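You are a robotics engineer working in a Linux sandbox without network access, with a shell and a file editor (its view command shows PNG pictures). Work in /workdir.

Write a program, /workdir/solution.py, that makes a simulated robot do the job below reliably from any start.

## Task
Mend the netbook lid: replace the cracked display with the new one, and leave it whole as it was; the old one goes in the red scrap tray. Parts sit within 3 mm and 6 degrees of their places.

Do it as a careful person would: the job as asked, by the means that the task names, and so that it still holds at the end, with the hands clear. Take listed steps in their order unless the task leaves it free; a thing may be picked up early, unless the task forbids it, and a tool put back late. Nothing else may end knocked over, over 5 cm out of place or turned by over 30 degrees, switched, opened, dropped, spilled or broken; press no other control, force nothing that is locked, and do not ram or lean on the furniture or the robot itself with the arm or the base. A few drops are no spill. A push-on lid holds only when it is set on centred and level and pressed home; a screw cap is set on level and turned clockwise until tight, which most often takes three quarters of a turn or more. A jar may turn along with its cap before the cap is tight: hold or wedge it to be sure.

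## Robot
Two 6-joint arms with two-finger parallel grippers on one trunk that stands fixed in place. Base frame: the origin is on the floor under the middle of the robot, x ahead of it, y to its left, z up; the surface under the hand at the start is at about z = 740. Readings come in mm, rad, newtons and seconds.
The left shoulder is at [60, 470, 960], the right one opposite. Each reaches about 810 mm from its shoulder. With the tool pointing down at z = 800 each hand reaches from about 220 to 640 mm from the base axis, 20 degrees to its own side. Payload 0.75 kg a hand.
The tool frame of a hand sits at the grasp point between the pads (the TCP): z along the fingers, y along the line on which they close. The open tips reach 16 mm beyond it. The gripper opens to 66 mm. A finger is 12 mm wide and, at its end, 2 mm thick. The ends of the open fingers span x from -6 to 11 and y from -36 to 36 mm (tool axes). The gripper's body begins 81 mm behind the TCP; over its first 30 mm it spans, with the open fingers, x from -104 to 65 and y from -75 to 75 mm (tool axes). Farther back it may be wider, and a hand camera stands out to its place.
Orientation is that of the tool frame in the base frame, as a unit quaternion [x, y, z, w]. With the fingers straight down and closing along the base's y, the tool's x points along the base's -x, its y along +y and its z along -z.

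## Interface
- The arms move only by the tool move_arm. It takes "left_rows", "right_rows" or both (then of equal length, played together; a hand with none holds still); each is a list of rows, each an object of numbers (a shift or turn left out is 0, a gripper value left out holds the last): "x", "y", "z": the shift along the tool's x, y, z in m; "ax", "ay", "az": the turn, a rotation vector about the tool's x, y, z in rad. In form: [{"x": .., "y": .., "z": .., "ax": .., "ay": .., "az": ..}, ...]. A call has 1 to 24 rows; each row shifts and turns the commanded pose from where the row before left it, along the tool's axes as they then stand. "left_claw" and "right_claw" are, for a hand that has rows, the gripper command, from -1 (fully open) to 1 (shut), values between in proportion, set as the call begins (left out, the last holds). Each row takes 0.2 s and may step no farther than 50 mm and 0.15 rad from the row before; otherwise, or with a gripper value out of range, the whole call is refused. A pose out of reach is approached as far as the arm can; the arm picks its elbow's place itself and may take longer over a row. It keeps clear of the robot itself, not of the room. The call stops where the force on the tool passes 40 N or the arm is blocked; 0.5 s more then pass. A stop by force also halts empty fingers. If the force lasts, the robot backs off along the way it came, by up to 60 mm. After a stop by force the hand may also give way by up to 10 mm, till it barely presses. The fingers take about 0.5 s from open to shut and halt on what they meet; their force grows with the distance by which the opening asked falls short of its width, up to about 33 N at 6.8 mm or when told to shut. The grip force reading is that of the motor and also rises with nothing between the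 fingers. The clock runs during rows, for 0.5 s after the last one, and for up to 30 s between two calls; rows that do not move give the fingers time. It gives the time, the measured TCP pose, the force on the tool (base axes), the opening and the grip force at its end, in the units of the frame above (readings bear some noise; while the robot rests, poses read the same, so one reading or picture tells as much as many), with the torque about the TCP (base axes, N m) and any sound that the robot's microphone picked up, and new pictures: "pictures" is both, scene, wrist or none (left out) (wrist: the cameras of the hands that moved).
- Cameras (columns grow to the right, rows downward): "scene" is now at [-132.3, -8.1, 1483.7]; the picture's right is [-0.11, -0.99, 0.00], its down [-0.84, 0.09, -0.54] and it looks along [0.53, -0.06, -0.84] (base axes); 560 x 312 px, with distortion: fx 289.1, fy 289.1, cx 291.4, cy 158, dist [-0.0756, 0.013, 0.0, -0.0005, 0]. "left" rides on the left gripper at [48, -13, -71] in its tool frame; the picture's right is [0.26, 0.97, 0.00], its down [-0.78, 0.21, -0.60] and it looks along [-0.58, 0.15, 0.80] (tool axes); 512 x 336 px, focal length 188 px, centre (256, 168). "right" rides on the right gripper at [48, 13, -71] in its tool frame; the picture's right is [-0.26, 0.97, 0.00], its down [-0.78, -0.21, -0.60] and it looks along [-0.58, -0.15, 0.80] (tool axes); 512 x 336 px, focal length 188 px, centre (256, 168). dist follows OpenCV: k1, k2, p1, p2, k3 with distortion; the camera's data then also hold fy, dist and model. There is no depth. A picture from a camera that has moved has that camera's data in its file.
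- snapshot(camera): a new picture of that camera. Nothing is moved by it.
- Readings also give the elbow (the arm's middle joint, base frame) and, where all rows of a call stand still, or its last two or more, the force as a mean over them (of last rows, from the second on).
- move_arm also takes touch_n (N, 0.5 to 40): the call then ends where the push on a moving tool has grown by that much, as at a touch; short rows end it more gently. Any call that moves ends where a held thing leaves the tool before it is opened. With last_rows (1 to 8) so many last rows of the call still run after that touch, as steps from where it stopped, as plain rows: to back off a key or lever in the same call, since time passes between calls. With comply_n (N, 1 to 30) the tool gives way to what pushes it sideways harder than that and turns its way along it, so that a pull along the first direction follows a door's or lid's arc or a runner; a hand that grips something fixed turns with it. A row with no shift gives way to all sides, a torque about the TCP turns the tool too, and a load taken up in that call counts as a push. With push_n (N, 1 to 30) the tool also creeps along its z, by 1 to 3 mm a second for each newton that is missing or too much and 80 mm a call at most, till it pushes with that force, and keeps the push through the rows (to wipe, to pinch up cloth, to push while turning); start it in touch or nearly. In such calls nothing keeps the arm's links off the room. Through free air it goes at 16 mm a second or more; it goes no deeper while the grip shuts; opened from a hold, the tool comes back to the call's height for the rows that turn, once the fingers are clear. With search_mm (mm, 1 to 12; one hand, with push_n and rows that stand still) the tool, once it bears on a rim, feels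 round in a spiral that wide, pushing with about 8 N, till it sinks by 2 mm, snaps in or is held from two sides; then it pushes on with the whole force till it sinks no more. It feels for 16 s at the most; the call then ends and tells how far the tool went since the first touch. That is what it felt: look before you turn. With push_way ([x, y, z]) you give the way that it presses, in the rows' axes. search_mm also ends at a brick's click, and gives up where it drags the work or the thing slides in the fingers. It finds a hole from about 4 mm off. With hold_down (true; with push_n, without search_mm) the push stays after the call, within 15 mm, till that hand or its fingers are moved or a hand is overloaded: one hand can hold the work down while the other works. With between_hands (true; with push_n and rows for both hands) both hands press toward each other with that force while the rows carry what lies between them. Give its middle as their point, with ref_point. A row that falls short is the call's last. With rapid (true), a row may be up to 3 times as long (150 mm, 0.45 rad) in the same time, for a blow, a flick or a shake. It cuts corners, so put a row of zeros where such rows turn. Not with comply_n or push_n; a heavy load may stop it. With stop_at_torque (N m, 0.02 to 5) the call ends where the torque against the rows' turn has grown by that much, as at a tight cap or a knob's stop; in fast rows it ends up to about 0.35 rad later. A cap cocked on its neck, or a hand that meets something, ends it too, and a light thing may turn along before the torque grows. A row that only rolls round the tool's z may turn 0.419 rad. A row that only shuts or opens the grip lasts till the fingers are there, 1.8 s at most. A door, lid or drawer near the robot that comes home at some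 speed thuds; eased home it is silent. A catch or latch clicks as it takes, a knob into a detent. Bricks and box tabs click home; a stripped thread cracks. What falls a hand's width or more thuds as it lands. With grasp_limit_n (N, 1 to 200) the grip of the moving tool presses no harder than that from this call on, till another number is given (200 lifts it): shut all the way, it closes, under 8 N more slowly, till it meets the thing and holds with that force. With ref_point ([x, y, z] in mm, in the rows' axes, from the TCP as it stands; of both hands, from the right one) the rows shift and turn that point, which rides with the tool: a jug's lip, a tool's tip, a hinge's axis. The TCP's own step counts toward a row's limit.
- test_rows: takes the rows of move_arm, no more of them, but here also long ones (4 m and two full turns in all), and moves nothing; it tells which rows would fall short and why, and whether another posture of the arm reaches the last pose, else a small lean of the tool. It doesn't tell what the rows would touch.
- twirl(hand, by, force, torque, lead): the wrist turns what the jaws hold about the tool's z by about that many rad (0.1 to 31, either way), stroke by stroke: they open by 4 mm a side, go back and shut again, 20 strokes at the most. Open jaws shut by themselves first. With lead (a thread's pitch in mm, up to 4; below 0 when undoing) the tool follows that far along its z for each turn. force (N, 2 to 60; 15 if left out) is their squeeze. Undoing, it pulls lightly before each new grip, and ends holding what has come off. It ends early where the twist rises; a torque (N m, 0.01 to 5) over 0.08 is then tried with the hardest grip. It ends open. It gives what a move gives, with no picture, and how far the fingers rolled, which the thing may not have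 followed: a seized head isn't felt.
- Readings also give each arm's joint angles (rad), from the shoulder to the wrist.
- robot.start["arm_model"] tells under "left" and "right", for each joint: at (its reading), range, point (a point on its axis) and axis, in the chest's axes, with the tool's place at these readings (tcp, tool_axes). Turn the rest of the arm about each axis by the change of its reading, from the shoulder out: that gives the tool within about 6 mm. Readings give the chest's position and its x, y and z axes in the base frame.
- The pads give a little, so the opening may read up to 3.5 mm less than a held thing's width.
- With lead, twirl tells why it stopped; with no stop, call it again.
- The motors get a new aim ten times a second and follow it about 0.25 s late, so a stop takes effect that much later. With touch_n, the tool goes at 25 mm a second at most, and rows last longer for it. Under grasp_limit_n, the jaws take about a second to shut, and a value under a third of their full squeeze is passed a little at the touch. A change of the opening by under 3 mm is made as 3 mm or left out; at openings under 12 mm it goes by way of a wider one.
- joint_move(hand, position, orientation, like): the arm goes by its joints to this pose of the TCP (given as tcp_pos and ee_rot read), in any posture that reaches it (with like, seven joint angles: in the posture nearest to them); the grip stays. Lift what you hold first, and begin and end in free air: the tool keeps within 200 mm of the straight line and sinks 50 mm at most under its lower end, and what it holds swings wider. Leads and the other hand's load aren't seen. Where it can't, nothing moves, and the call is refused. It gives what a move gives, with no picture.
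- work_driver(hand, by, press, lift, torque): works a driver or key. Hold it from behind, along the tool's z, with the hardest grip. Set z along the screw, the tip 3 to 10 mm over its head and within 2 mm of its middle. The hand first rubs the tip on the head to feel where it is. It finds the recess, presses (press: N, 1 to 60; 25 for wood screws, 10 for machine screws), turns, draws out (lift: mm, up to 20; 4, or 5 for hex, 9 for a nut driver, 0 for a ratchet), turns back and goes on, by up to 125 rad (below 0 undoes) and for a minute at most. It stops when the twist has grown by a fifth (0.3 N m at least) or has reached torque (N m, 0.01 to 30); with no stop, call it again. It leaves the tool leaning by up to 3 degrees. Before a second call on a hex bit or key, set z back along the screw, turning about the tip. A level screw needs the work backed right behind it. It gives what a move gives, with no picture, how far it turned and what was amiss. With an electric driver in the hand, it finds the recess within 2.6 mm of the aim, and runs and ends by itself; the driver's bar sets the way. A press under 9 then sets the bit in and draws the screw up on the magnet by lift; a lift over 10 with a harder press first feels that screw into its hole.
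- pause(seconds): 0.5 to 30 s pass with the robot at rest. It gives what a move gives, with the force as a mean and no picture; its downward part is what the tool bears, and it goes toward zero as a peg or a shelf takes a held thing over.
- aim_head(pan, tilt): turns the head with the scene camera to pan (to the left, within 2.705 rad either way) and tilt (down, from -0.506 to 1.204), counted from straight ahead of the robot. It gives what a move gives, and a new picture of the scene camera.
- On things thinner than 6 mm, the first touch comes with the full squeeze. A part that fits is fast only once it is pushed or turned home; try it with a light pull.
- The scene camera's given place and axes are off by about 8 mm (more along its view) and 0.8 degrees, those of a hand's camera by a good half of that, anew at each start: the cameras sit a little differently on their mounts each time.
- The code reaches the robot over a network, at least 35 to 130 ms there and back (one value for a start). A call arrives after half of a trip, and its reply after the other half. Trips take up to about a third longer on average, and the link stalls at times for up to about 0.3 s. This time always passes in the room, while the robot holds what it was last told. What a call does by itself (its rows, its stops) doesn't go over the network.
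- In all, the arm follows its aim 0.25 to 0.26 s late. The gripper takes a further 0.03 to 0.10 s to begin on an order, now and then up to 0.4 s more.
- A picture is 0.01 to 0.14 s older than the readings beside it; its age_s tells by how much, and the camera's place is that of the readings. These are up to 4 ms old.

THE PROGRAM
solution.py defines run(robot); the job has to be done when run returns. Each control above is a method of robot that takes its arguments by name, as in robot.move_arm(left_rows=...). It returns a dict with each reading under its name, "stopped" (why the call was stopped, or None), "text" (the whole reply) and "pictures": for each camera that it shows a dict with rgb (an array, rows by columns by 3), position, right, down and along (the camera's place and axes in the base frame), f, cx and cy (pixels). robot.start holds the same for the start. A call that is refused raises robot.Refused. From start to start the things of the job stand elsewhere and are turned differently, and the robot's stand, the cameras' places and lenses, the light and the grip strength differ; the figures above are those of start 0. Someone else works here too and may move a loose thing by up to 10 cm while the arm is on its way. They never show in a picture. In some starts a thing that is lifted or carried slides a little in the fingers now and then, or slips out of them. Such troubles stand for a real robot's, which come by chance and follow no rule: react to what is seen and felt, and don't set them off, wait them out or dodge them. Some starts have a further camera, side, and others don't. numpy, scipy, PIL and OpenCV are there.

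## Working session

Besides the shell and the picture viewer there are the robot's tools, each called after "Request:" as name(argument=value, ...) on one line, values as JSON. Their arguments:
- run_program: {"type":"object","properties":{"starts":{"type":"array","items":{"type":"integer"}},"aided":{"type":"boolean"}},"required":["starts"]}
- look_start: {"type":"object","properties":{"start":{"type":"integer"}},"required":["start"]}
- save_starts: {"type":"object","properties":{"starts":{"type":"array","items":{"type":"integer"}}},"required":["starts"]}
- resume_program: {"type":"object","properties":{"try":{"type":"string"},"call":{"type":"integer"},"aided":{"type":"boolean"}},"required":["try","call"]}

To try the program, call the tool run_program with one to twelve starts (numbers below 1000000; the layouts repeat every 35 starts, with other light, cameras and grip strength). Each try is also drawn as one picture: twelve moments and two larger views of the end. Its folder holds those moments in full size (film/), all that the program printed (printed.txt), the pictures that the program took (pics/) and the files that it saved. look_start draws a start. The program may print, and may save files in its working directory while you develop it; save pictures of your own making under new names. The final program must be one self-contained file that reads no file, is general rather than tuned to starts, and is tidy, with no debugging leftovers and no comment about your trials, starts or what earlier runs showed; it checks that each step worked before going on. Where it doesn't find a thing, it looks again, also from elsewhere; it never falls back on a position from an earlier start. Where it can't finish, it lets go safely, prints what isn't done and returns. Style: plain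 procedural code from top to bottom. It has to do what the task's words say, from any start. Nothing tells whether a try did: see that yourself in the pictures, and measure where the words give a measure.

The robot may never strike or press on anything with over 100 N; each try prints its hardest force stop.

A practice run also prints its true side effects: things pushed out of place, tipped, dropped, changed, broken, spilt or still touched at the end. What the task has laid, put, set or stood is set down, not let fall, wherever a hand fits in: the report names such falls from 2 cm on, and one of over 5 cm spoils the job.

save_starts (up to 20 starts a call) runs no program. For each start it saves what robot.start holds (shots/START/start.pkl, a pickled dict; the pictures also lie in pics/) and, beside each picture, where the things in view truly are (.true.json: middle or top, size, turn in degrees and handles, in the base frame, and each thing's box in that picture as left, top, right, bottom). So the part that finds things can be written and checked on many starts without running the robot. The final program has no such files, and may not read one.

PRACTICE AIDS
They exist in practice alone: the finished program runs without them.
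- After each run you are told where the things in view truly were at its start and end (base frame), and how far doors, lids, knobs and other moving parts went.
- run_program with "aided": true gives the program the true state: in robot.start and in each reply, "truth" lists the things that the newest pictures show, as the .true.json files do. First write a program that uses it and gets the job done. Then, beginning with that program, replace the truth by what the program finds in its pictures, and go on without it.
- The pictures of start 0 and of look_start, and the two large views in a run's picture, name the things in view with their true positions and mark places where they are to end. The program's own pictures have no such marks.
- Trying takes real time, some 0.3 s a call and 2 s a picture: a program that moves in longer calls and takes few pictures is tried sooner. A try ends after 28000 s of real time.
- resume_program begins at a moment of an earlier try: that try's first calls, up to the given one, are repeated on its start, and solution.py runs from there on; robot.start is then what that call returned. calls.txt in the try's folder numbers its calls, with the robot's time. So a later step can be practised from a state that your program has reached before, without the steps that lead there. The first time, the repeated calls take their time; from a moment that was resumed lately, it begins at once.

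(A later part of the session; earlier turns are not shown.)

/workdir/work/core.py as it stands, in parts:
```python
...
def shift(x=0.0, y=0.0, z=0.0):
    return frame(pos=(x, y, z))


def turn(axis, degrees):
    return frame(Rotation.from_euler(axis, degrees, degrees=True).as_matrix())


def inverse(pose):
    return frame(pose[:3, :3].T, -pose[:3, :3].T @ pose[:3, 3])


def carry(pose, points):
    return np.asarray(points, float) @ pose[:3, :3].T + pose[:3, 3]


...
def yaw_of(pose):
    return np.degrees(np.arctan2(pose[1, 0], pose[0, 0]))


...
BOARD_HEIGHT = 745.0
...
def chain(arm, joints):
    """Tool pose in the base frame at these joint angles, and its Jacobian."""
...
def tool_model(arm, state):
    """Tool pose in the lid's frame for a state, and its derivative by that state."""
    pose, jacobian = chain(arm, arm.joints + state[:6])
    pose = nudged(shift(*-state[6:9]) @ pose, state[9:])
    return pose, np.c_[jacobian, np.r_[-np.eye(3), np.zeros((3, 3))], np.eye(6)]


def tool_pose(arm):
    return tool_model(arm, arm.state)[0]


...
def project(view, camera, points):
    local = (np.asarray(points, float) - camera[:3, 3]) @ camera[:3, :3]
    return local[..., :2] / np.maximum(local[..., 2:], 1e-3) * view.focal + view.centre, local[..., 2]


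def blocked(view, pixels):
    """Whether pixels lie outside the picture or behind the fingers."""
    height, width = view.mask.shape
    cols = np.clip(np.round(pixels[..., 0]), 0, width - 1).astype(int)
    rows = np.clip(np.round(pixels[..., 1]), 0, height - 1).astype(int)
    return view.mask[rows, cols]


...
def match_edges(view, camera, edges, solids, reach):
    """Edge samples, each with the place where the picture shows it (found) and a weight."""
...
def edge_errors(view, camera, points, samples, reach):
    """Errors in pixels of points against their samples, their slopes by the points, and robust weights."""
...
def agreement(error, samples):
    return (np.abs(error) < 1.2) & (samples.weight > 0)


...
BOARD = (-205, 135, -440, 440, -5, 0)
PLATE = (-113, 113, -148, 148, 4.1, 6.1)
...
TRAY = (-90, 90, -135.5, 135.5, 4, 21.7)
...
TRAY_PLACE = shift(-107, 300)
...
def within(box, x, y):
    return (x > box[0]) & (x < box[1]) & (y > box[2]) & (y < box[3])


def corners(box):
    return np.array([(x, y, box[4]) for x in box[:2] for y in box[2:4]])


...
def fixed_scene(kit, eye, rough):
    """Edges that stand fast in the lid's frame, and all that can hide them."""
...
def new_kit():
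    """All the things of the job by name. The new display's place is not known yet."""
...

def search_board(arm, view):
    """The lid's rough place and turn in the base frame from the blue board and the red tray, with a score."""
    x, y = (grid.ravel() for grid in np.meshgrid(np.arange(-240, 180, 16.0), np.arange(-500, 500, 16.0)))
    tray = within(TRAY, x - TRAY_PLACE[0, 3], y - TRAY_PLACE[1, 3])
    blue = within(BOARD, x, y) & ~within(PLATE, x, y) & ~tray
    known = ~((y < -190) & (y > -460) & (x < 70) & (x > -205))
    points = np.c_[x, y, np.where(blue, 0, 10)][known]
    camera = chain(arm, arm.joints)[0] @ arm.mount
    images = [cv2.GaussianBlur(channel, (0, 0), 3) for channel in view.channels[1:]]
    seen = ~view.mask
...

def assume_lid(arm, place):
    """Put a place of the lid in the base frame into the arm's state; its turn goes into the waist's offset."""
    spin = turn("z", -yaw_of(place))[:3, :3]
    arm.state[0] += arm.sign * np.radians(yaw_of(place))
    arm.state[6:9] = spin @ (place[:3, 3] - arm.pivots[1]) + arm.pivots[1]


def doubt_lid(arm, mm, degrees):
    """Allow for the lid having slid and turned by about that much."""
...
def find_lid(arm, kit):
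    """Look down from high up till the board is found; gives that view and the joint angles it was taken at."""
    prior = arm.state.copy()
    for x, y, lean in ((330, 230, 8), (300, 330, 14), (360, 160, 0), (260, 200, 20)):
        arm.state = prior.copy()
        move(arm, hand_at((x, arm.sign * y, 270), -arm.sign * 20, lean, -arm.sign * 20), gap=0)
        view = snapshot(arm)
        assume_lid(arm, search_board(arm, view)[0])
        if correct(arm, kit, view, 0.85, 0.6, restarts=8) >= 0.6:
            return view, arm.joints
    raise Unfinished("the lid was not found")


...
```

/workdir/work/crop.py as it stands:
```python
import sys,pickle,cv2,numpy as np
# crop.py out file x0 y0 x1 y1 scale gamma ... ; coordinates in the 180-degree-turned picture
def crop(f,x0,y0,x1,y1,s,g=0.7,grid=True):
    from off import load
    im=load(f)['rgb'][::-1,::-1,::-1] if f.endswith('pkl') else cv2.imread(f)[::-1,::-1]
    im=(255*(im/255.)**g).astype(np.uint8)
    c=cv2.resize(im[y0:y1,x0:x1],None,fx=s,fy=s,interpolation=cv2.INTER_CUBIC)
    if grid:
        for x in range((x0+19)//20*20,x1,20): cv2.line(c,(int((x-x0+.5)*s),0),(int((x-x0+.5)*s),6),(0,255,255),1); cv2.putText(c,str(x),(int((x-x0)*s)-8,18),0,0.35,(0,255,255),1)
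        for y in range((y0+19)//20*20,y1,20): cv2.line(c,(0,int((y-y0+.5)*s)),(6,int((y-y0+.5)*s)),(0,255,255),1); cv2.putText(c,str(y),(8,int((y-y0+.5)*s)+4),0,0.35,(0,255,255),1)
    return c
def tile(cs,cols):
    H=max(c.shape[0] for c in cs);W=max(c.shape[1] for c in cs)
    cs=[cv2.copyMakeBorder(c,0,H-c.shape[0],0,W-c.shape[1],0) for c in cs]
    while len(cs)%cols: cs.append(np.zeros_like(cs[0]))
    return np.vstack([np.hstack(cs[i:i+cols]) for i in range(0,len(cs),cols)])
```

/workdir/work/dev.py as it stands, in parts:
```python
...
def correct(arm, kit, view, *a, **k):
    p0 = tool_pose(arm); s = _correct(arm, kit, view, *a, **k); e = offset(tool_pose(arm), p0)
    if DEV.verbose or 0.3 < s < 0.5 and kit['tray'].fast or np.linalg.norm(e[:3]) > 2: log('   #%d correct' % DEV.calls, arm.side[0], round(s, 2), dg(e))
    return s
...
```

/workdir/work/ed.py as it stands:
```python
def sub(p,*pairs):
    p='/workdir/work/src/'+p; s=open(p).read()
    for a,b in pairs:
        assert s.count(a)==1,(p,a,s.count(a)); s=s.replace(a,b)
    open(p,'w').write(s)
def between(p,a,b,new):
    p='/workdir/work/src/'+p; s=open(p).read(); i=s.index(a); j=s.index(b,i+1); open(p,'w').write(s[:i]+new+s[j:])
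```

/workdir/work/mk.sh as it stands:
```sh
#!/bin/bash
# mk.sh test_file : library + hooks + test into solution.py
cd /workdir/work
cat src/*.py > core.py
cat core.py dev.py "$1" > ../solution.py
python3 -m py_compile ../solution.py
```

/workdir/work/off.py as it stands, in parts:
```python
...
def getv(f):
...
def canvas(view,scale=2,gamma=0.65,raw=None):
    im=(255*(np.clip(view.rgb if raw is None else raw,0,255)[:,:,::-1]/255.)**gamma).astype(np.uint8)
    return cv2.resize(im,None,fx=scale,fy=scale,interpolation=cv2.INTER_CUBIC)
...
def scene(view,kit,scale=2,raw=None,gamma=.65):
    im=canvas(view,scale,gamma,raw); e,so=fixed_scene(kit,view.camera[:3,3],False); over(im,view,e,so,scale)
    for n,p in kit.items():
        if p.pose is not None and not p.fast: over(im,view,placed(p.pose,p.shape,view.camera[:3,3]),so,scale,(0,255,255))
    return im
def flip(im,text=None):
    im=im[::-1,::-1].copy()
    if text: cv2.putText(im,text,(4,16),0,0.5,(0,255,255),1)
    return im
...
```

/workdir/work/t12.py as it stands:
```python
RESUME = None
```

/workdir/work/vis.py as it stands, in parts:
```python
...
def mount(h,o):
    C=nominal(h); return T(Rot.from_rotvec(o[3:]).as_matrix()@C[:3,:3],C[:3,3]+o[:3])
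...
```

View /workdir/runs/034_start103/film.png

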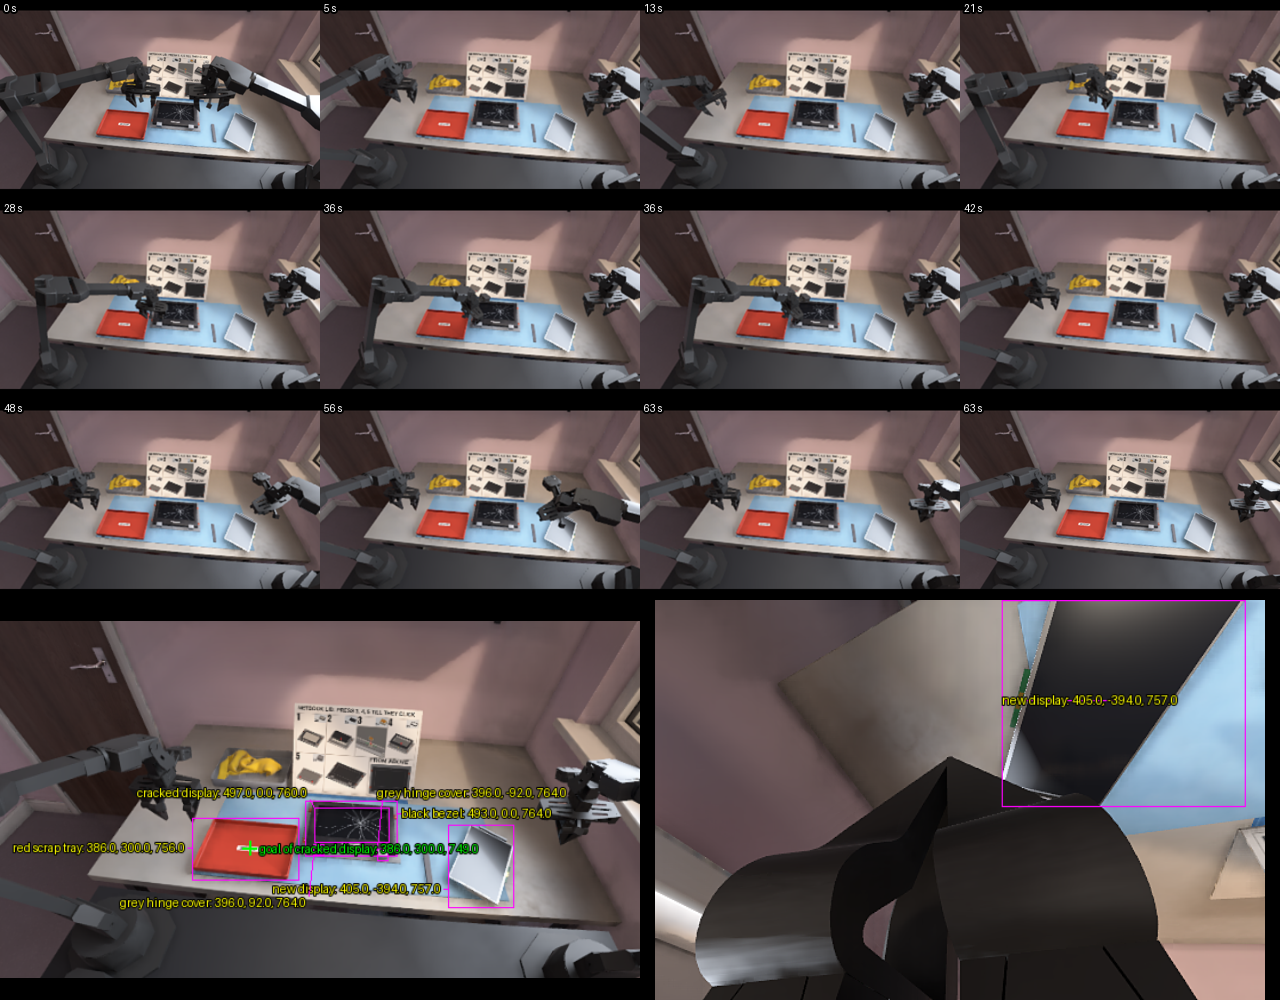

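```bash
cd /workdir; ls runs/034_start103/pics | head -40; cat runs/034_start103/calls.txt | cut -c1-150; cat work/mont.py work/ag2.py
```

```text
000_left.json
000_left.png
000_right.json
000_right.png
000_scene.json
000_scene.png
000_side.json
000_side.png
005_left.json
005_left.png
009_left.json
009_left.png
011_left.json
011_left.png
014_left.json
014_left.png
016_left.json
016_left.png
019_left.json
019_left.png
021_left.json
021_left.png
024_left.json
024_left.png
026_left.json
026_left.png
030_right.json
030_right.png
033_right.json
033_right.png
035_right.json
035_right.png
038_right.json
038_right.png
1 2.6 s move_arm
2 5.4 s move_arm
3 7.4 s move_arm
4 7.5 s snapshot
5 13.0 s move_arm
6 14.6 s move_arm
7 14.7 s snapshot
8 16.7 s move_arm
9 16.8 s snapshot
10 21.4 s move_arm
11 21.5 s snapshot
12 24.6 s move_arm
13 24.6 s snapshot
14 28.5 s move_arm
15 28.6 s snapshot
16 32.7 s move_arm
17 32.8 s snapshot
18 35.7 s move_arm
19 35.7 s snapshot
20 38.4 s move_arm
21 38.5 s snapshot
22 42.0 s move_arm
23 44.0 s move_arm
24 44.1 s snapshot
25 47.9 s move_arm
26 48.0 s snapshot
27 52.1 s move_arm
28 52.2 s snapshot
29 56.1 s move_arm
30 56.3 s snapshot
31 59.5 s move_arm
32 63.0 s move_arm
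import sys,pickle,cv2,numpy as np,os
def load(f):
    if f.endswith('.pkl'): return pickle.load(open(f,'rb'))['rgb'][:,:,::-1].copy()
    return cv2.imread(f)
def mont(files,out,cols=2,scale=1.5,rot=True,gamma=1.0):
    ims=[]
    for f in files:
        im=load(f)
        if rot: im=im[::-1,::-1]
        if gamma!=1: im=(255*(im/255.)**gamma).astype(np.uint8)
        im=cv2.resize(im,(int(512*scale),int(336*scale)),interpolation=cv2.INTER_CUBIC)
        cv2.putText(im,os.path.basename(f)[:-4],(5,20),0,0.6,(0,255,255),1)
        ims.append(im)
    while len(ims)%cols: ims.append(np.zeros_like(ims[0]))
    cv2.imwrite(out,np.vstack([np.hstack(ims[i:i+cols]) for i in range(0,len(ims),cols)]))
if __name__=='__main__':
    mont(sys.argv[5:],sys.argv[1],int(sys.argv[2]),float(sys.argv[3]),True,float(sys.argv[4]))
# scene + part agreement overlays
from off import *
def agim(f,scale=1.5,crop=None):
    arm,kit,v,d=getv(f); sh=correct(arm,kit,v); im=canvas(v,scale,.6,d['rgb'])
    s=match_edges(v,v.camera,*fixed_scene(kit,v.camera[:3,3],False),2); e=edge_errors(v,v.camera,s.points,s,2)[0]; ok=agreement(e,s)
    for u,k in zip((s.pixels+.5)*scale,ok): cv2.circle(im,(int(u[0]*8),int(u[1]*8)),10,(0,255,0) if k else (0,0,255),-1,cv2.LINE_AA,3)
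    for n,p in kit.items():
        if p.pose is not None and not p.fast and n!='board': over(im,v,placed(p.pose,p.shape,v.camera[:3,3]),solids_of(kit),scale,(0,255,255))
    im=flip(im)
    if crop: im=im[int(crop[2]*scale):int(crop[3]*scale),int(crop[0]*scale):int(crop[1]*scale)].copy()
    cv2.putText(im,'%s %.2f'%(f[-18:],sh),(4,16),0,0.5,(0,255,255),1); return im
if __name__=='__main__':
    ims=[agim('../runs/%s.pkl'%f,float(sys.argv[1])) for f in sys.argv[2:]]
    cv2.imwrite('a.png',tile(ims,2) if len(ims)>1 else ims[0])
```

```bash
cd /workdir/work; P=../runs/034_start103/pics; python3 mont.py a.png 2 1.2 1.0 $P/030_right.png $P/033_right.png $P/035_right.png $P/038_right.png; cat off.py; ./mk.sh t12.py
```

```text
import pickle, glob, copy, sys, os
import core
from core import *
from crop import tile
np.set_printoptions(suppress=True, linewidth=170, precision=2)
class In(pickle.Unpickler):
    def persistent_load(s, n): return None if n == 'robot' else getattr(core,n)
def load(f): return In(open(f,'rb')).load()
def getv(f):
    d=load(f); arm=d['arm']; kit=d['kit']
    if kit and isinstance(kit['tray'],dict):
        old=kit; kit=new_kit(); arm.part=None
        for k,p in old.items(): kit[k].pose=p['pose']; kit[k].fast=p['fast'] and p['pose'] is not None
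    if kit and 'lid' not in kit:
        kit={**{k:new_kit()[k] for k in ('board','lid')},**kit}; kit['board'].fast=kit['tray'].fast
    for k,p in (kit or {}).items():
        for a,b in vars(new_kit()[k]).items():
            if a in ('freedom','floors') or not hasattr(p,a): setattr(p,a,b)
    v=make_view(arm,d['pic']); v.raw=d['rgb']
    return arm, kit, v, d
def canvas(view,scale=2,gamma=0.65,raw=None):
    im=(255*(np.clip(view.rgb if raw is None else raw,0,255)[:,:,::-1]/255.)**gamma).astype(np.uint8)
    return cv2.resize(im,None,fx=scale,fy=scale,interpolation=cv2.INTER_CUBIC)
def over(im,view,edges,solids,scale=2,col=(0,255,0),cam=None):
    s=edge_samples(view,view.camera if cam is None else cam,edges,solids)
    for u in (s.pixels+.5)*scale: cv2.circle(im,(int(u[0]*8),int(u[1]*8)),9,col,-1,cv2.LINE_AA,3)
    return im
def scene(view,kit,scale=2,raw=None,gamma=.65):
    im=canvas(view,scale,gamma,raw); e,so=fixed_scene(kit,view.camera[:3,3],False); over(im,view,e,so,scale)
    for n,p in kit.items():
        if p.pose is not None and not p.fast: over(im,view,placed(p.pose,p.shape,view.camera[:3,3]),so,scale,(0,255,255))
    return im
def flip(im,text=None):
    im=im[::-1,::-1].copy()
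    if text: cv2.putText(im,text,(4,16),0,0.5,(0,255,255),1)
    return im
def dg(e): return np.r_[e[:3],np.degrees(e[3:])]

core.note=lambda *a:None
```

View /workdir/work/a.png

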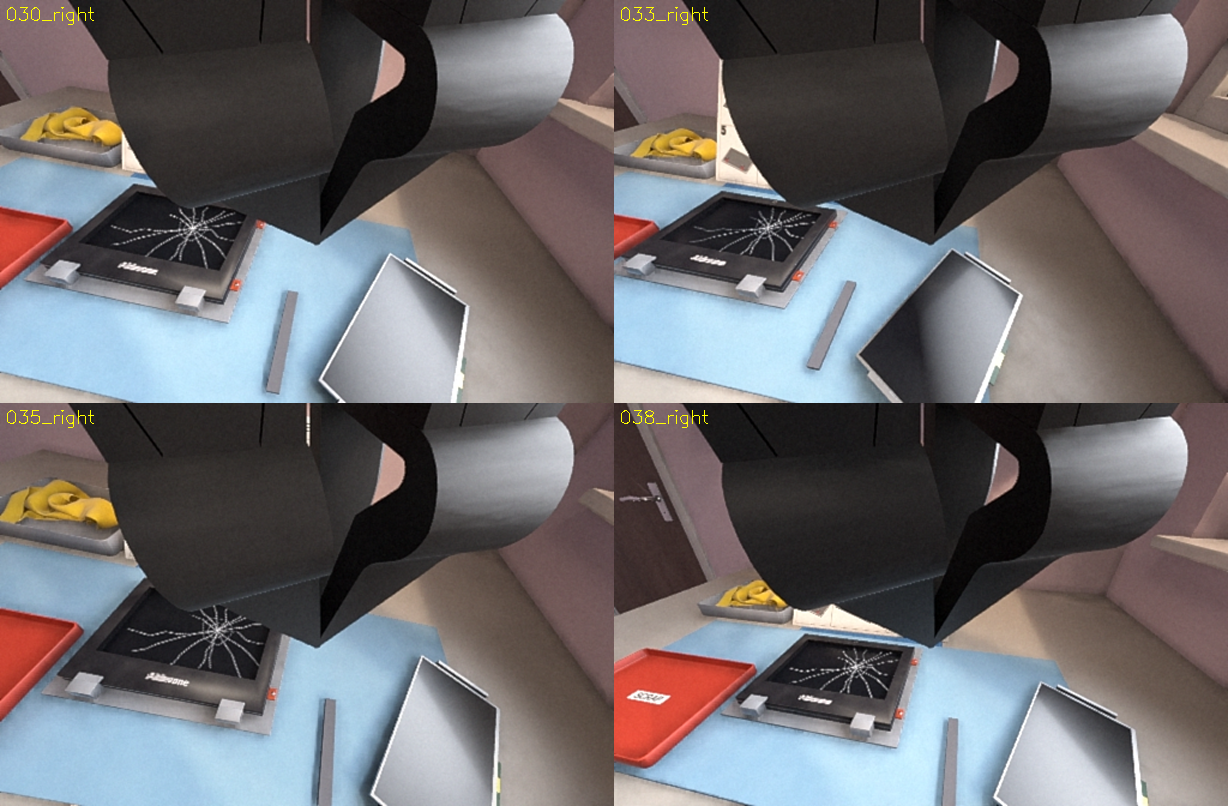

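Request:
run_program(starts=[103,100], aided=true)

```text
start 103: the program ran to its end; ended at 64 s after 32 calls; force stops 0; side effects: none; picture: runs/035_start103/film.png
truly, at the start (base frame, mm): new display middle [405.0, -394.0, 757.0], turned -28.0 degrees; black bezel middle [493.0, 0.0, 764.0], turned -90.0 degrees; grey hinge cover middle [396.0, 92.0, 764.0], turned -90.0 degrees; grey hinge cover middle [396.0, -92.0, 764.0], turned -90.0 degrees; cracked display middle [497.0, 0.0, 760.0], turned -90.0 degrees; lid scrap top [386.0, 300.0, 749.0], turned -90.0 degrees; red scrap tray middle [386.0, 300.0, 756.0], turned -90.0 degrees; blue kit board middle [458.0, 0.0, 746.0], turned -90.0 degrees; netbook lid middle [493.0, 0.0, 757.0], turned -90.0 degrees
truly, at the end (base frame, mm): new display middle [405.0, -394.0, 757.0], turned -28.0 degrees; black bezel middle [493.0, 0.0, 764.0], turned -90.0 degrees; grey hinge cover middle [396.0, 92.0, 764.0], turned -90.0 degrees; grey hinge cover middle [396.0, -92.0, 764.0], turned -90.0 degrees; cracked display middle [497.0, 0.0, 760.0], turned -90.0 degrees; lid scrap top [386.0, 300.0, 749.0], turned -90.0 degrees; red scrap tray middle [386.0, 300.0, 756.0], turned -90.0 degrees
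Stopped: the lid was not found
Not done: take off the left cover, take off the right cover, take off the bezel, take off the plug, scrap the old display, put in the new display, put in the plug, put in the bezel, put in the left cover, put in the right cover

start 100: the program ran to its end; ended at 742 s after 486 calls; force stops 0; side effects: none; picture: runs/035_start100/film.png
truly, at the start (base frame, mm): new display middle [477.0, -250.0, 758.0], turned -173.0 degrees; black bezel middle [493.0, 50.0, 764.0], turned -90.0 degrees; grey hinge cover middle [396.0, 142.0, 764.0], turned -90.0 degrees; grey hinge cover middle [396.0, -42.0, 764.0], turned -90.0 degrees; cracked display middle [497.0, 50.0, 760.0], turned -90.0 degrees; lid scrap top [386.0, 350.0, 749.0], turned -90.0 degrees; blue kit board middle [458.0, 50.0, 746.0], turned -90.0 degrees; netbook lid middle [493.0, 50.0, 757.0], turned -90.0 degrees; red scrap tray middle [386.0, 350.0, 756.0], turned -90.0 degrees
truly, at the end (base frame, mm): new display middle [497.0, 51.0, 760.0], turned -90.0 degrees; black bezel middle [493.0, 50.0, 764.0], turned -90.0 degrees; grey hinge cover middle [396.0, 142.0, 764.0], turned -90.0 degrees; grey hinge cover middle [396.0, -42.0, 764.0], turned -90.0 degrees; cracked display middle [385.0, 352.0, 755.0], turned -90.0 degrees; lid scrap top [386.0, 352.0, 749.0], turned -90.0 degrees; red scrap tray middle [386.0, 352.0, 756.0], turned -90.0 degrees; blue kit board middle [458.0, 50.0, 746.0], turned -90.0 degrees; netbook lid middle [493.0, 50.0, 757.0], turned -90.0 degrees
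Trying again: the new display does not go into its guides
The new display is in, and the lid is whole again.
```

```bash
cd /workdir/work; cat ../runs/035_start103/notes.txt; ls ../runs/035_start103/*.pkl; cat > fl.py <<'EOF'
from off import *
ims=[]
for f in sys.argv[1:]:
    arm,kit,v,d=getv('../runs/%s.pkl'%f); kit=new_kit()
    pl,sc=search_board(arm,v); print(f,'search',pl[:2,3],yaw_of(pl),sc, 'mount',arm.mount[:3,3])
    assume_lid(arm,pl); v.camera=tool_pose(arm)@arm.mount
    ims.append(flip(scene(v,kit,1.2,d['rgb'],1.0),'rough'))
    sh=correct(arm,kit,v,0.85,0.0,restarts=8); print(sh,np.degrees(arm.state[:6]),arm.state[6:9])
    im=canvas(v,1.2,1.0,d['rgb']); scale=1.2
    s=match_edges(v,v.camera,*fixed_scene(kit,v.camera[:3,3],False),2); e=edge_errors(v,v.camera,s.points,s,2)[0]; ok=agreement(e,s)
    for u,k in zip((s.pixels+.5)*scale,ok): cv2.circle(im,(int(u[0]*8),int(u[1]*8)),10,(0,255,0) if k else (0,0,255),-1,cv2.LINE_AA,3)
    ims.append(flip(im,'%.2f'%sh))
cv2.imwrite('a.png',tile(ims,2))
EOF
python3 fl.py 035_start103/v0024r 035_start103/v0028r 035_start103/v0030r
```

```text
   #4 correct l 0.84 [-4.78 15.71  2.64 -1.67 -3.03 -3.93]
   #9 correct l 0.85 [-3.02  2.2  -0.07 -0.23  0.02 -0.18]
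   #11 correct l 0.74 [ 1.12  1.57  0.71 -0.28  0.13  0.09]
   #13 correct l 0.81 [ 2.72  1.01  0.27 -0.18  0.56  0.4 ]
   #15 correct l 0.84 [-1.77  2.77 -1.12  0.01  0.01 -0.2 ]
   #24 correct r 0.34 [0. 0. 0. 0. 0. 0.]
   #26 correct r 0.37 [0. 0. 0. 0. 0. 0.]
   #28 correct r 0.35 [0. 0. 0. 0. 0. 0.]
   #30 correct r 0.38 [0. 0. 0. 0. 0. 0.]
../runs/035_start103/log.pkl
../runs/035_start103/v0004l.pkl
../runs/035_start103/v0007l.pkl
../runs/035_start103/v0009l.pkl
../runs/035_start103/v0011l.pkl
../runs/035_start103/v0013l.pkl
../runs/035_start103/v0015l.pkl
../runs/035_start103/v0017l.pkl
../runs/035_start103/v0019l.pkl
../runs/035_start103/v0021l.pkl
../runs/035_start103/v0024r.pkl
../runs/035_start103/v0026r.pkl
../runs/035_start103/v0028r.pkl
../runs/035_start103/v0030r.pkl
035_start103/v0024r search [486.  74.] -12.0 0.2512170662339957 mount [ 48.41  12.6  -71.46]
0.3393939393939394 [11.    0.28  0.31  0.05  0.46  1.64] [368.99 138.29 745.18]
035_start103/v0028r search [474.  69.] -9.999999999999998 0.2721672882260607 mount [ 48.41  12.6  -71.46]
0.3465909090909091 [ 8.9  -0.03  0.11 -0.46  1.18  1.73] [384.28 133.02 744.86]
035_start103/v0030r search [437.  13.] -13.999999999999998 0.27246802380341945 mount [ 48.41  12.6  -71.46]
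0.38 [12.23  0.33  0.74  0.08  0.05  1.96] [317.89 100.47 745.64]
```

View /workdir/work/a.png

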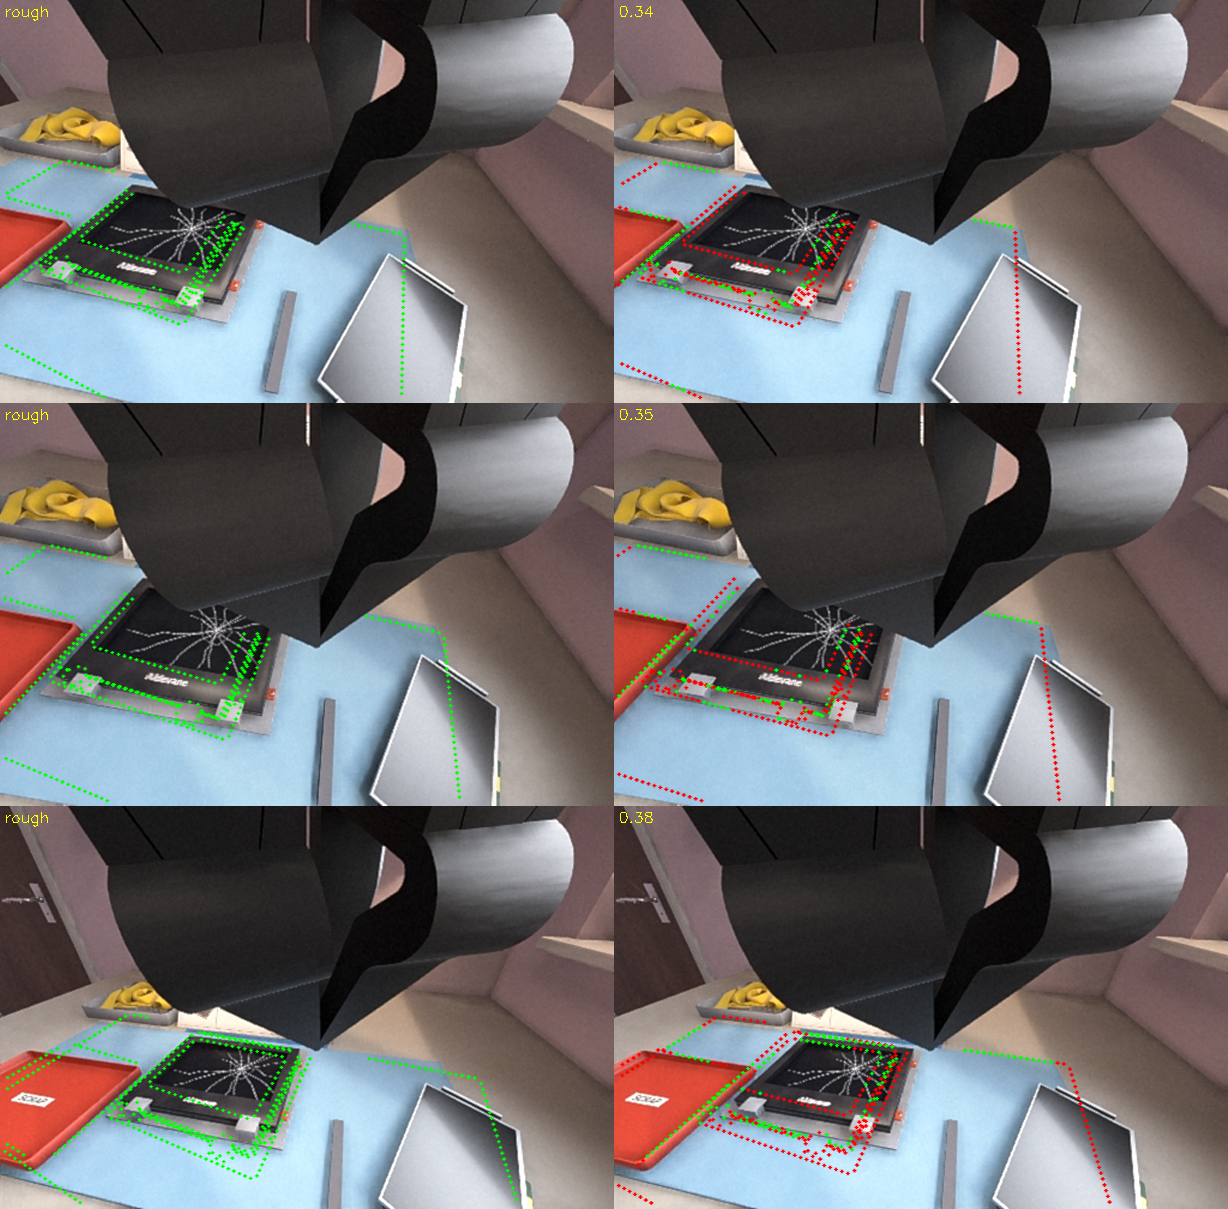

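```bash
cd /workdir/work; cat > /tmp/e.py <<'EOF'
import sys; sys.path.insert(0,'/workdir/work')
from ed import *
between('60_calib.py','def search_board','def assume_lid','''def board_scorer(view):
    """A function that tells how well the blue board and the red tray suit a picture, for poses of its camera."""
    x, y = (grid.ravel() for grid in np.meshgrid(np.arange(-240, 180, 16.0), np.arange(-500, 500, 16.0)))
    tray = within(TRAY, x - TRAY_PLACE[0, 3], y - TRAY_PLACE[1, 3])
    blue = within(BOARD, x, y) & ~within(PLATE, x, y) & ~tray
    known = ~((y < -190) & (y > -460) & (x < 70) & (x > -205))
    points = np.c_[x, y, np.where(blue, 0, 10)][known]
    images = [cv2.GaussianBlur(channel, (0, 0), 3) for channel in view.channels[1:]]
    low, high = np.percentile(images[0][~view.mask], [45, 97])
    images = [np.clip((images[0] - low) / (high - low + 1e-6), 0, 1) - 0.5, np.clip(images[1] / 60, 0, 1) - 0.5]
    labels = [np.where(blue, 1.0, -0.5)[known], np.where(tray, 1.0, -0.3)[known]]

    def score(camera):
        pixels, depth = project(view, camera, points)
        seen = (depth > 50) & ~blocked(view, pixels)
        cols, rows = pixels[seen].round().astype(int).T
        return sum(image[rows, cols] @ label[seen] for image, label in zip(images, labels)) / (seen.sum() + 300)
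    return score


def search_board(arm, view):
    """Set the arm's state roughly by the board's colours: the lid's place from a grid, then the wrist's offsets too."""
    score = board_scorer(view)
    camera = chain(arm, arm.joints)[0] @ arm.mount
    places = [shift(x, y, BOARD_HEIGHT) @ turn("z", yaw)
              for x in range(330, 680, 25) for y in range(-300, 301, 25) for yaw in range(-24, 25, 6)]
    assume_lid(arm, max(places, key=lambda place: score(inverse(place) @ camera)))
    doubt_lid(arm, 0, 5)
    chance, free = np.random.default_rng(0), [0, 3, 4, 5, 6, 7]
    states = np.tile(arm.state, (300, 1))
    middle, scatter = arm.state[free], arm.doubt[np.ix_(free, free)] * 1.5
    for _ in range(10):
        states[:, free] = chance.multivariate_normal(middle, scatter, len(states))
        merit = [score(tool_model(arm, state)[0] @ arm.mount) - 0.2 * state[3:6] @ state[3:6] for state in states]
        best = states[np.argsort(merit)[-40:]][:, free]
        middle, scatter = best.mean(0), 0.3 * scatter + np.cov(best.T)
    arm.state[free] = middle


''')
sub('60_calib.py',('''    prior = arm.state.copy()
''','''    prior = arm.state.copy(), arm.doubt
'''),('''        arm.state = prior.copy()
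''','''        arm.state, arm.doubt = prior[0].copy(), prior[1]
'''),('''        assume_lid(arm, search_board(arm, view)[0])
''','''        search_board(arm, view)
'''))
EOF
cp core.py core_old.py; python3 /tmp/e.py; ./mk.sh t12.py
cat > fl2.py <<'EOF'
from off import *
import core_old, time
from multiprocessing import Pool
def one(f):
    out=[]
    for new in (0,1):
        arm,kit,v,d=getv(f); kit=new_kit(); t=time.time()
        if np.abs(arm.state[:8]).max()>0: return None
        if new: search_board(arm,v)
        else: assume_lid(arm,core_old.search_board(arm,v)[0])
        t=time.time()-t
        p0=tool_pose(arm)@arm.mount; v.camera=p0
        sh=correct(arm,kit,v,0.85,0.0,restarts=8)
        P=carry(np.eye(4),corners(PLATE)); e=np.abs(project(v,p0,P)[0]-project(v,v.camera,P)[0]).max()
        out+=[sh,e,t]
    return f[8:],np.array(out),np.degrees(arm.state[:6])
fs=[f for r in sorted(glob.glob('../runs/02[3-9]_*')+glob.glob('../runs/03[0-9]_*')) for f in sorted(glob.glob(r+'/v00[0-3]*.pkl')) if re.search('v0004l|v002[0-9]r|v0030r',f)]
with Pool(os.cpu_count()) as p:
    for r in p.imap(one,fs):
        if r: print(*r)
EOF
nproc; OMP_NUM_THREADS=1 timeout 550 python3 fl2.py
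```

```text
2
023_start15/v0004l.pkl [ 0.81 10.01  0.77  0.81 23.33  1.78] [-2.95  0.58  0.71 -3.53 -4.54 -0.69]
023_start15/v0024r.pkl [0.9  3.83 1.02 0.89 4.85 2.52] [ 3.74  0.15  0.37 -1.93 -0.34  0.79]
023_start18/v0004l.pkl [0.93 7.72 0.95 0.94 5.5  2.28] [-3.46 -0.11 -0.17  2.15 -0.54  0.05]
023_start18/v0024r.pkl [0.86 9.47 0.94 0.86 7.24 2.37] [-0.81 -0.23 -0.3  -0.84 -1.9   0.68]
023_start2/v0004l.pkl [0.92 5.81 0.92 0.92 6.07 2.27] [ 2.19 -0.02 -0.08 -3.43 -0.02 -0.73]
023_start2/v0024r.pkl [ 0.88  7.38  0.92  0.88 10.26  2.38] [-1.74  0.09  0.11  1.95 -0.62  0.9 ]
023_start5/v0004l.pkl [ 0.79  6.21  0.89  0.8  13.73  2.04] [-5.83  0.06  0.17  1.18  1.54 -0.56]
023_start5/v0024r.pkl [0.87 8.97 0.91 0.87 8.06 2.37] [ 1.73  0.2   0.3  -1.62 -3.28  0.64]
023_start6/v0004l.pkl [0.9  7.11 0.89 0.9  6.3  1.84] [-1.48 -0.3  -0.44  0.09  0.02 -0.49]
023_start6/v0024r.pkl [0.94 9.1  0.9  0.94 5.49 2.34] [ 1.91 -0.14 -0.17  3.65  0.15  1.04]
023_start9/v0004l.pkl [ 0.83 16.13  0.77  0.85  5.77  1.85] [ 0.71 -0.01 -0.09  4.45 -1.7   0.14]
023_start9/v0024r.pkl [0.87 7.73 0.85 0.87 4.95 2.56] [-2.07  0.05  0.08  1.24 -1.91  0.74]
024_start5/v0004l.pkl [ 0.79 10.14  0.9   0.8  14.57  2.51] [-6.14  0.05  0.18  1.24  1.6  -0.88]
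024_start5/v0024r.pkl [0.87 9.02 0.92 0.87 8.06 2.51] [ 1.81  0.2   0.3  -1.76 -3.26  0.68]
025_start15/v0004l.pkl [ 0.8  13.5   0.95  0.8  22.18  2.07] [-3.53  0.61  0.72 -3.48 -4.62 -1.35]
025_start15/v0024r.pkl [0.9  3.76 0.92 0.9  5.   2.58] [ 4.04  0.08  0.27 -1.8  -0.17  1.01]
025_start18/v0004l.pkl [0.96 7.44 0.92 0.95 5.29 2.29] [-3.09 -0.11 -0.17  2.02 -0.5   0.49]
025_start18/v0024r.pkl [0.84 9.53 0.91 0.84 7.24 2.49] [-1.15 -0.25 -0.31 -0.75 -1.88  0.5 ]
025_start2/v0004l.pkl [0.91 6.02 0.9  0.91 6.39 2.42] [ 2.74 -0.03 -0.09 -3.55  0.02 -0.17]
025_start2/v0024r.pkl [ 0.89 10.48  0.89  0.88 11.32  2.49] [-1.21  0.09  0.09  1.83 -0.56  1.4 ]
025_start6/v0004l.pkl [0.92 7.04 0.76 0.91 6.4  1.93] [-1.14 -0.3  -0.42  0.07  0.08 -0.16]
025_start6/v0024r.pkl [0.93 9.13 0.92 0.93 5.88 2.44] [ 2.13 -0.14 -0.16  3.63  0.1   1.24]
025_start7/v0004l.pkl [ 0.89 13.74  0.62  0.93  8.77  1.27] [-0.71  0.41  0.52 -0.4   1.41 -0.36]
025_start7/v0024r.pkl [0.9  6.67 0.88 0.9  6.73 2.46] [-0.42 -0.03 -0.04 -0.56 -0.47  0.81]
025_start9/v0004l.pkl [ 0.82 21.88  0.61  0.86  5.96  1.28] [ 0.06 -0.01 -0.1   4.63 -1.65 -0.45]
025_start9/v0024r.pkl [0.88 7.46 0.98 0.88 4.76 1.9 ] [-2.02  0.05  0.08  1.3  -1.99  0.77]
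026_start9/v0004l.pkl [ 0.82 16.06  0.93  0.87  5.77  2.65] [ 0.53 -0.   -0.1   4.5  -1.65 -0.08]
026_start9/v0024r.pkl [0.87 7.85 0.85 0.87 4.68 1.71] [-2.39  0.05  0.08  1.3  -1.92  0.47]
027_start19/v0004l.pkl [0.87 8.35 0.93 0.87 6.48 2.65] [-0.41 -0.27 -0.4  -0.08 -0.26 -0.01]
027_start19/v0024r.pkl [0.83 6.   0.65 0.83 6.64 1.92] [-0.17  0.04  0.01 -1.03 -1.16  0.49]
027_start31/v0004l.pkl [ 0.83  4.73  0.95  0.83 11.43  2.53] [-0.39 -0.06 -0.14 -1.12  0.91 -0.47]
027_start31/v0024r.pkl [0.85 6.29 0.67 0.86 5.06 1.26] [ 0.35 -0.02  0.04  1.24  0.04  0.45]
027_start34/v0004l.pkl [0.93 7.54 0.59 0.93 6.1  1.29] [-2.02  0.23  0.34 -0.17 -2.59 -0.4 ]
027_start34/v0024r.pkl [0.87 7.16 0.66 0.85 8.17 1.25] [ 1.87  0.63  0.8  -1.26 -3.73  0.51]
027_start37/v0004l.pkl [0.97 5.75 0.85 0.98 6.91 2.5 ] [ 2.3   0.08  0.04 -3.41 -0.03 -0.48]
027_start37/v0024r.pkl [ 0.89  9.34  0.62  0.9  13.59  1.35] [-2.09  1.04  1.26  0.93 -2.79  0.81]
027_start45/v0004l.pkl [0.94 7.43 0.93 0.94 4.5  2.59] [-1.69  0.18  0.23  2.21  1.27 -0.88]
027_start45/v0024r.pkl [ 0.85  9.71  0.85  0.85 11.84  2.36] [ 1.81  0.02 -0.05  0.09  0.74  1.41]
027_start50/v0004l.pkl [ 0.7  13.95  0.98  0.69 18.17  2.53] [-3.84  0.14  0.19 -2.64 -1.66 -1.47]
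027_start50/v0024r.pkl [0.85 7.63 0.92 0.85 5.66 2.39] [ 2.94  0.37  0.63 -2.44 -0.21  0.8 ]
028_start51/v0004l.pkl [0.93 8.47 0.91 0.93 6.67 2.43] [-2.39  0.16  0.22  1.68 -0.79 -0.16]
028_start51/v0024r.pkl [ 0.89 15.65  0.9   0.89  6.87  2.46] [ 0.84  0.25  0.39  1.59 -3.63  1.08]
028_start52/v0004l.pkl [0.87 5.44 0.85 0.86 6.67 2.34] [-1.43  0.01  0.01 -2.42 -1.1  -0.6 ]
028_start52/v0024r.pkl [0.87 6.25 0.81 0.87 8.4  1.94] [-1.4   0.01 -0.13  1.22  1.74  0.69]
028_start55/v0004l.pkl [0.93 7.51 0.79 0.91 6.49 2.15] [-0.64 -0.16 -0.27  2.71 -0.58  0.63]
028_start55/v0024r.pkl [0.89 8.01 0.83 0.9  7.12 2.57] [ 3.66 -0.11 -0.04  0.29  0.23  0.68]
028_start56/v0004l.pkl [ 0.89 18.86  0.67  0.85  9.26  1.97] [ 0.99  0.33  0.31 -5.08  0.79 -0.49]
028_start56/v0024r.pkl [0.8  7.01 0.84 0.8  5.89 2.27] [ 1.3  -0.22 -0.22  2.06  0.98  1.18]
028_start57/v0004l.pkl [0.88 7.1  0.87 0.89 6.6  2.49] [-0.19  0.19  0.18  2.7   1.65  0.02]
028_start57/v0024r.pkl [ 0.88 13.67  0.84  0.88  7.6   2.52] [-4.54 -0.08 -0.13  2.91 -0.73  1.01]
028_start58/v0004l.pkl [0.93 5.68 0.62 0.92 6.23 1.79] [-3.91 -0.2  -0.28 -0.54  0.53 -0.02]
028_start58/v0024r.pkl [ 0.92 16.1   0.95  0.92  4.86  2.13] [ 3.58 -0.28 -0.32  3.68 -1.49  0.91]
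028_start59/v0004l.pkl [0.91 8.8  0.84 0.87 5.96 2.31] [-2.33  0.07  0.06  3.57 -2.05 -0.42]
028_start59/v0024r.pkl [ 0.88 16.54  0.84  0.88  6.43  1.87] [ 0.84 -0.29 -0.31  3.21 -1.21  0.73]
028_start60/v0004l.pkl [0.93 9.48 0.79 0.92 7.1  1.93] [-3.23 -0.04 -0.1   2.98 -0.7  -0.03]
028_start60/v0024r.pkl [0.86 8.17 0.68 0.86 8.14 1.75] [-0.1   0.42  0.52  2.87 -2.03  0.96]
028_start61/v0004l.pkl [0.88 5.54 0.73 0.88 6.54 1.44] [ 0.86 -0.19 -0.28  2.04  1.76  0.62]
028_start61/v0024r.pkl [ 0.89 10.22  0.89  0.89  9.02  2.59] [ 0.47  0.51  0.61 -4.68 -1.96  0.29]
028_start62/v0004l.pkl [0.94 8.57 0.66 0.93 6.26 1.45] [ 2.67  0.17  0.17 -1.69 -1.31 -0.07]
028_start62/v0024r.pkl [0.88 9.24 0.9  0.88 8.31 2.69] [-1.27 -0.17 -0.29  0.28  1.13  0.53]
028_start63/v0004l.pkl [0.92 6.4  0.64 0.9  5.96 1.91] [-3.11 -0.07 -0.11  1.43  1.04 -0.37]
028_start63/v0024r.pkl [ 0.9  10.21  1.    0.87  9.07  2.67] [-2.2   0.32  0.36  0.63  1.71  0.91]
028_start64/v0004l.pkl [0.86 7.97 0.86 0.88 7.67 2.51] [ 3.55  0.2   0.23 -1.58 -2.61 -0.37]
028_start64/v0024r.pkl [0.91 9.85 1.07 0.9  6.31 2.59] [-0.44  0.07  0.13  3.7  -0.59  1.07]
029_start70/v0004l.pkl [0.92 5.87 1.   0.9  7.2  2.59] [ 1.18  0.24  0.31 -3.33 -0.27 -0.45]
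029_start70/v0024r.pkl [0.86 7.5  1.04 0.87 7.41 2.38] [ 0.77  0.27  0.36  1.3  -0.04  0.78]
029_start71/v0004l.pkl [0.92 7.18 0.99 0.91 5.44 2.54] [-1.62 -0.07 -0.14  1.67 -0.56  0.44]
029_start71/v0024r.pkl [0.85 8.48 0.97 0.85 8.27 2.28] [-0.29 -0.19 -0.25 -0.65  0.66  0.77]
029_start73/v0004l.pkl [ 0.81  7.87  0.94  0.8  10.78  2.48] [-2.44  0.64  0.99  0.2   0.17 -0.45]
029_start73/v0024r.pkl [ 0.84 12.07  0.79  0.84  6.71  1.86] [-2.73  0.16  0.13 -4.61 -0.52  0.22]
030_start76/v0004l.pkl [0.89 8.01 0.89 0.89 5.99 2.43] [-0.76  0.09  0.11  0.98 -1.08 -0.  ]
030_start76/v0024r.pkl [ 0.94 10.97  0.86  0.92  5.9   1.96] [ 1.72 -0.03 -0.04  3.48 -0.62  1.36]
030_start78/v0004l.pkl [0.91 5.74 0.86 0.9  6.25 2.3 ] [ 1.78 -0.29 -0.45 -0.34  0.55  0.14]
030_start78/v0024r.pkl [0.88 8.07 0.88 0.88 6.75 1.65] [-1.29 -0.1  -0.14  1.14 -0.67  0.96]
030_start82/v0004l.pkl [0.83 8.86 0.69 0.85 6.86 2.31] [-4.57 -0.5  -0.69  1.22  0.24 -0.05]
030_start82/v0024r.pkl [0.88 7.86 0.87 0.88 6.16 2.08] [-2.71  0.09  0.11  1.83 -1.03  0.64]
031_start76/v0004l.pkl [0.9  7.67 0.89 0.9  6.16 2.03] [-0.74  0.09  0.12  0.99 -1.1   0.02]
031_start76/v0024r.pkl [ 0.94 11.04  0.96  0.91  6.02  2.69] [ 1.75 -0.05 -0.06  3.41 -0.59  1.32]
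031_start78/v0004l.pkl [0.88 5.4  1.13 0.85 5.98 2.71] [ 1.45 -0.3  -0.46 -0.38  0.61 -0.19]
031_start78/v0024r.pkl [0.87 7.95 1.08 0.88 6.96 2.59] [-1.28 -0.1  -0.16  1.13 -0.67  0.95]
031_start82/v0004l.pkl [0.83 8.72 1.03 0.86 6.38 2.31] [-4.64 -0.49 -0.69  1.38  0.2  -0.05]
031_start82/v0024r.pkl [0.88 8.5  1.06 0.88 5.94 2.61] [-2.76  0.08  0.1   1.78 -1.03  0.43]
032_start78/v0004l.pkl [0.87 5.76 1.11 0.85 6.16 2.63] [ 1.41 -0.29 -0.44 -0.35  0.46 -0.21]
032_start78/v0024r.pkl [0.88 7.93 1.08 0.88 6.8  1.79] [-1.43 -0.11 -0.16  1.11 -0.67  0.75]
032_start82/v0004l.pkl [0.82 6.81 0.71 0.84 6.8  2.18] [-4.84 -0.49 -0.69  1.27  0.26 -0.36]
032_start82/v0024r.pkl [0.88 7.84 0.96 0.88 5.99 2.37] [-2.59  0.08  0.09  1.74 -1.01  0.69]
032_start84/v0004l.pkl [0.85 7.61 1.04 0.86 5.89 2.45] [ 1.27 -0.02 -0.1  -1.45  1.49 -0.58]
032_start84/v0024r.pkl [ 0.36 12.94  0.83  0.76 10.78  1.91] [ 4.27  0.51  0.63 -7.01 -2.47  0.05]
032_start84/v0026r.pkl [ 0.45 21.33  0.97  0.74 10.83  2.21] [ 3.97  0.51  1.11 -7.41 -3.49 -0.07]
032_start84/v0028r.pkl [ 0.82 14.82  0.94  0.81  9.63  2.2 ] [ 5.87  0.47  0.43 -6.62 -2.04  1.25]
033_start82/v0004l.pkl [0.83 8.72 1.05 0.86 6.38 2.46] [-4.64 -0.49 -0.69  1.38  0.2  -0.05]
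033_start82/v0024r.pkl [0.87 8.39 1.04 0.87 5.73 2.64] [-2.89  0.08  0.09  1.79 -1.02  0.44]
033_start84/v0004l.pkl [0.87 7.78 1.16 0.88 6.11 2.77] [ 0.99 -0.03 -0.1  -1.44  1.5  -0.84]
033_start84/v0024r.pkl [ 0.36 12.7   0.89  0.77 10.66  1.8 ] [ 4.63  0.51  0.64 -7.11 -2.42  0.28]
033_start84/v0026r.pkl [ 0.42 18.7   0.88  0.71 10.84  1.91] [ 4.06  0.44  0.89 -7.22 -2.83 -0.23]
033_start84/v0028r.pkl [ 0.83 11.27  1.14  0.82  9.55  2.61] [ 6.03  0.47  0.43 -6.53 -2.    1.47]
035_start100/v0004l.pkl [ 0.89 11.79  1.09  0.93  7.34  2.5 ] [ 4.36  0.5   0.69 -6.3  -0.94 -0.8 ]
035_start100/v0024r.pkl [ 0.9  15.42  1.12  0.9   6.32  2.56] [ 4.84 -0.57 -0.66  2.5  -0.37  1.16]
035_start103/v0004l.pkl [ 0.84 11.54  1.02  0.85  5.45  2.41] [ 1.44  0.03 -0.05 -0.76 -3.47 -0.23]
035_start103/v0024r.pkl [ 0.34 11.67  0.9   0.84 11.66  2.46] [ 1.96  0.51  0.51 -8.9   0.52 -0.21]
035_start103/v0026r.pkl [ 0.37  2.4   0.93  0.8  19.21  1.27] [ 4.51  0.63  0.88 -9.09  0.28  2.07]
035_start103/v0028r.pkl [ 0.35 18.06  0.96  0.87  7.5   2.59] [ 3.17  0.48  0.39 -8.85  1.07  0.98]
035_start103/v0030r.pkl [ 0.38 21.12  0.64  0.83  8.18  1.35] [ 1.    0.41  0.59 -8.8   0.28 -0.94]
```

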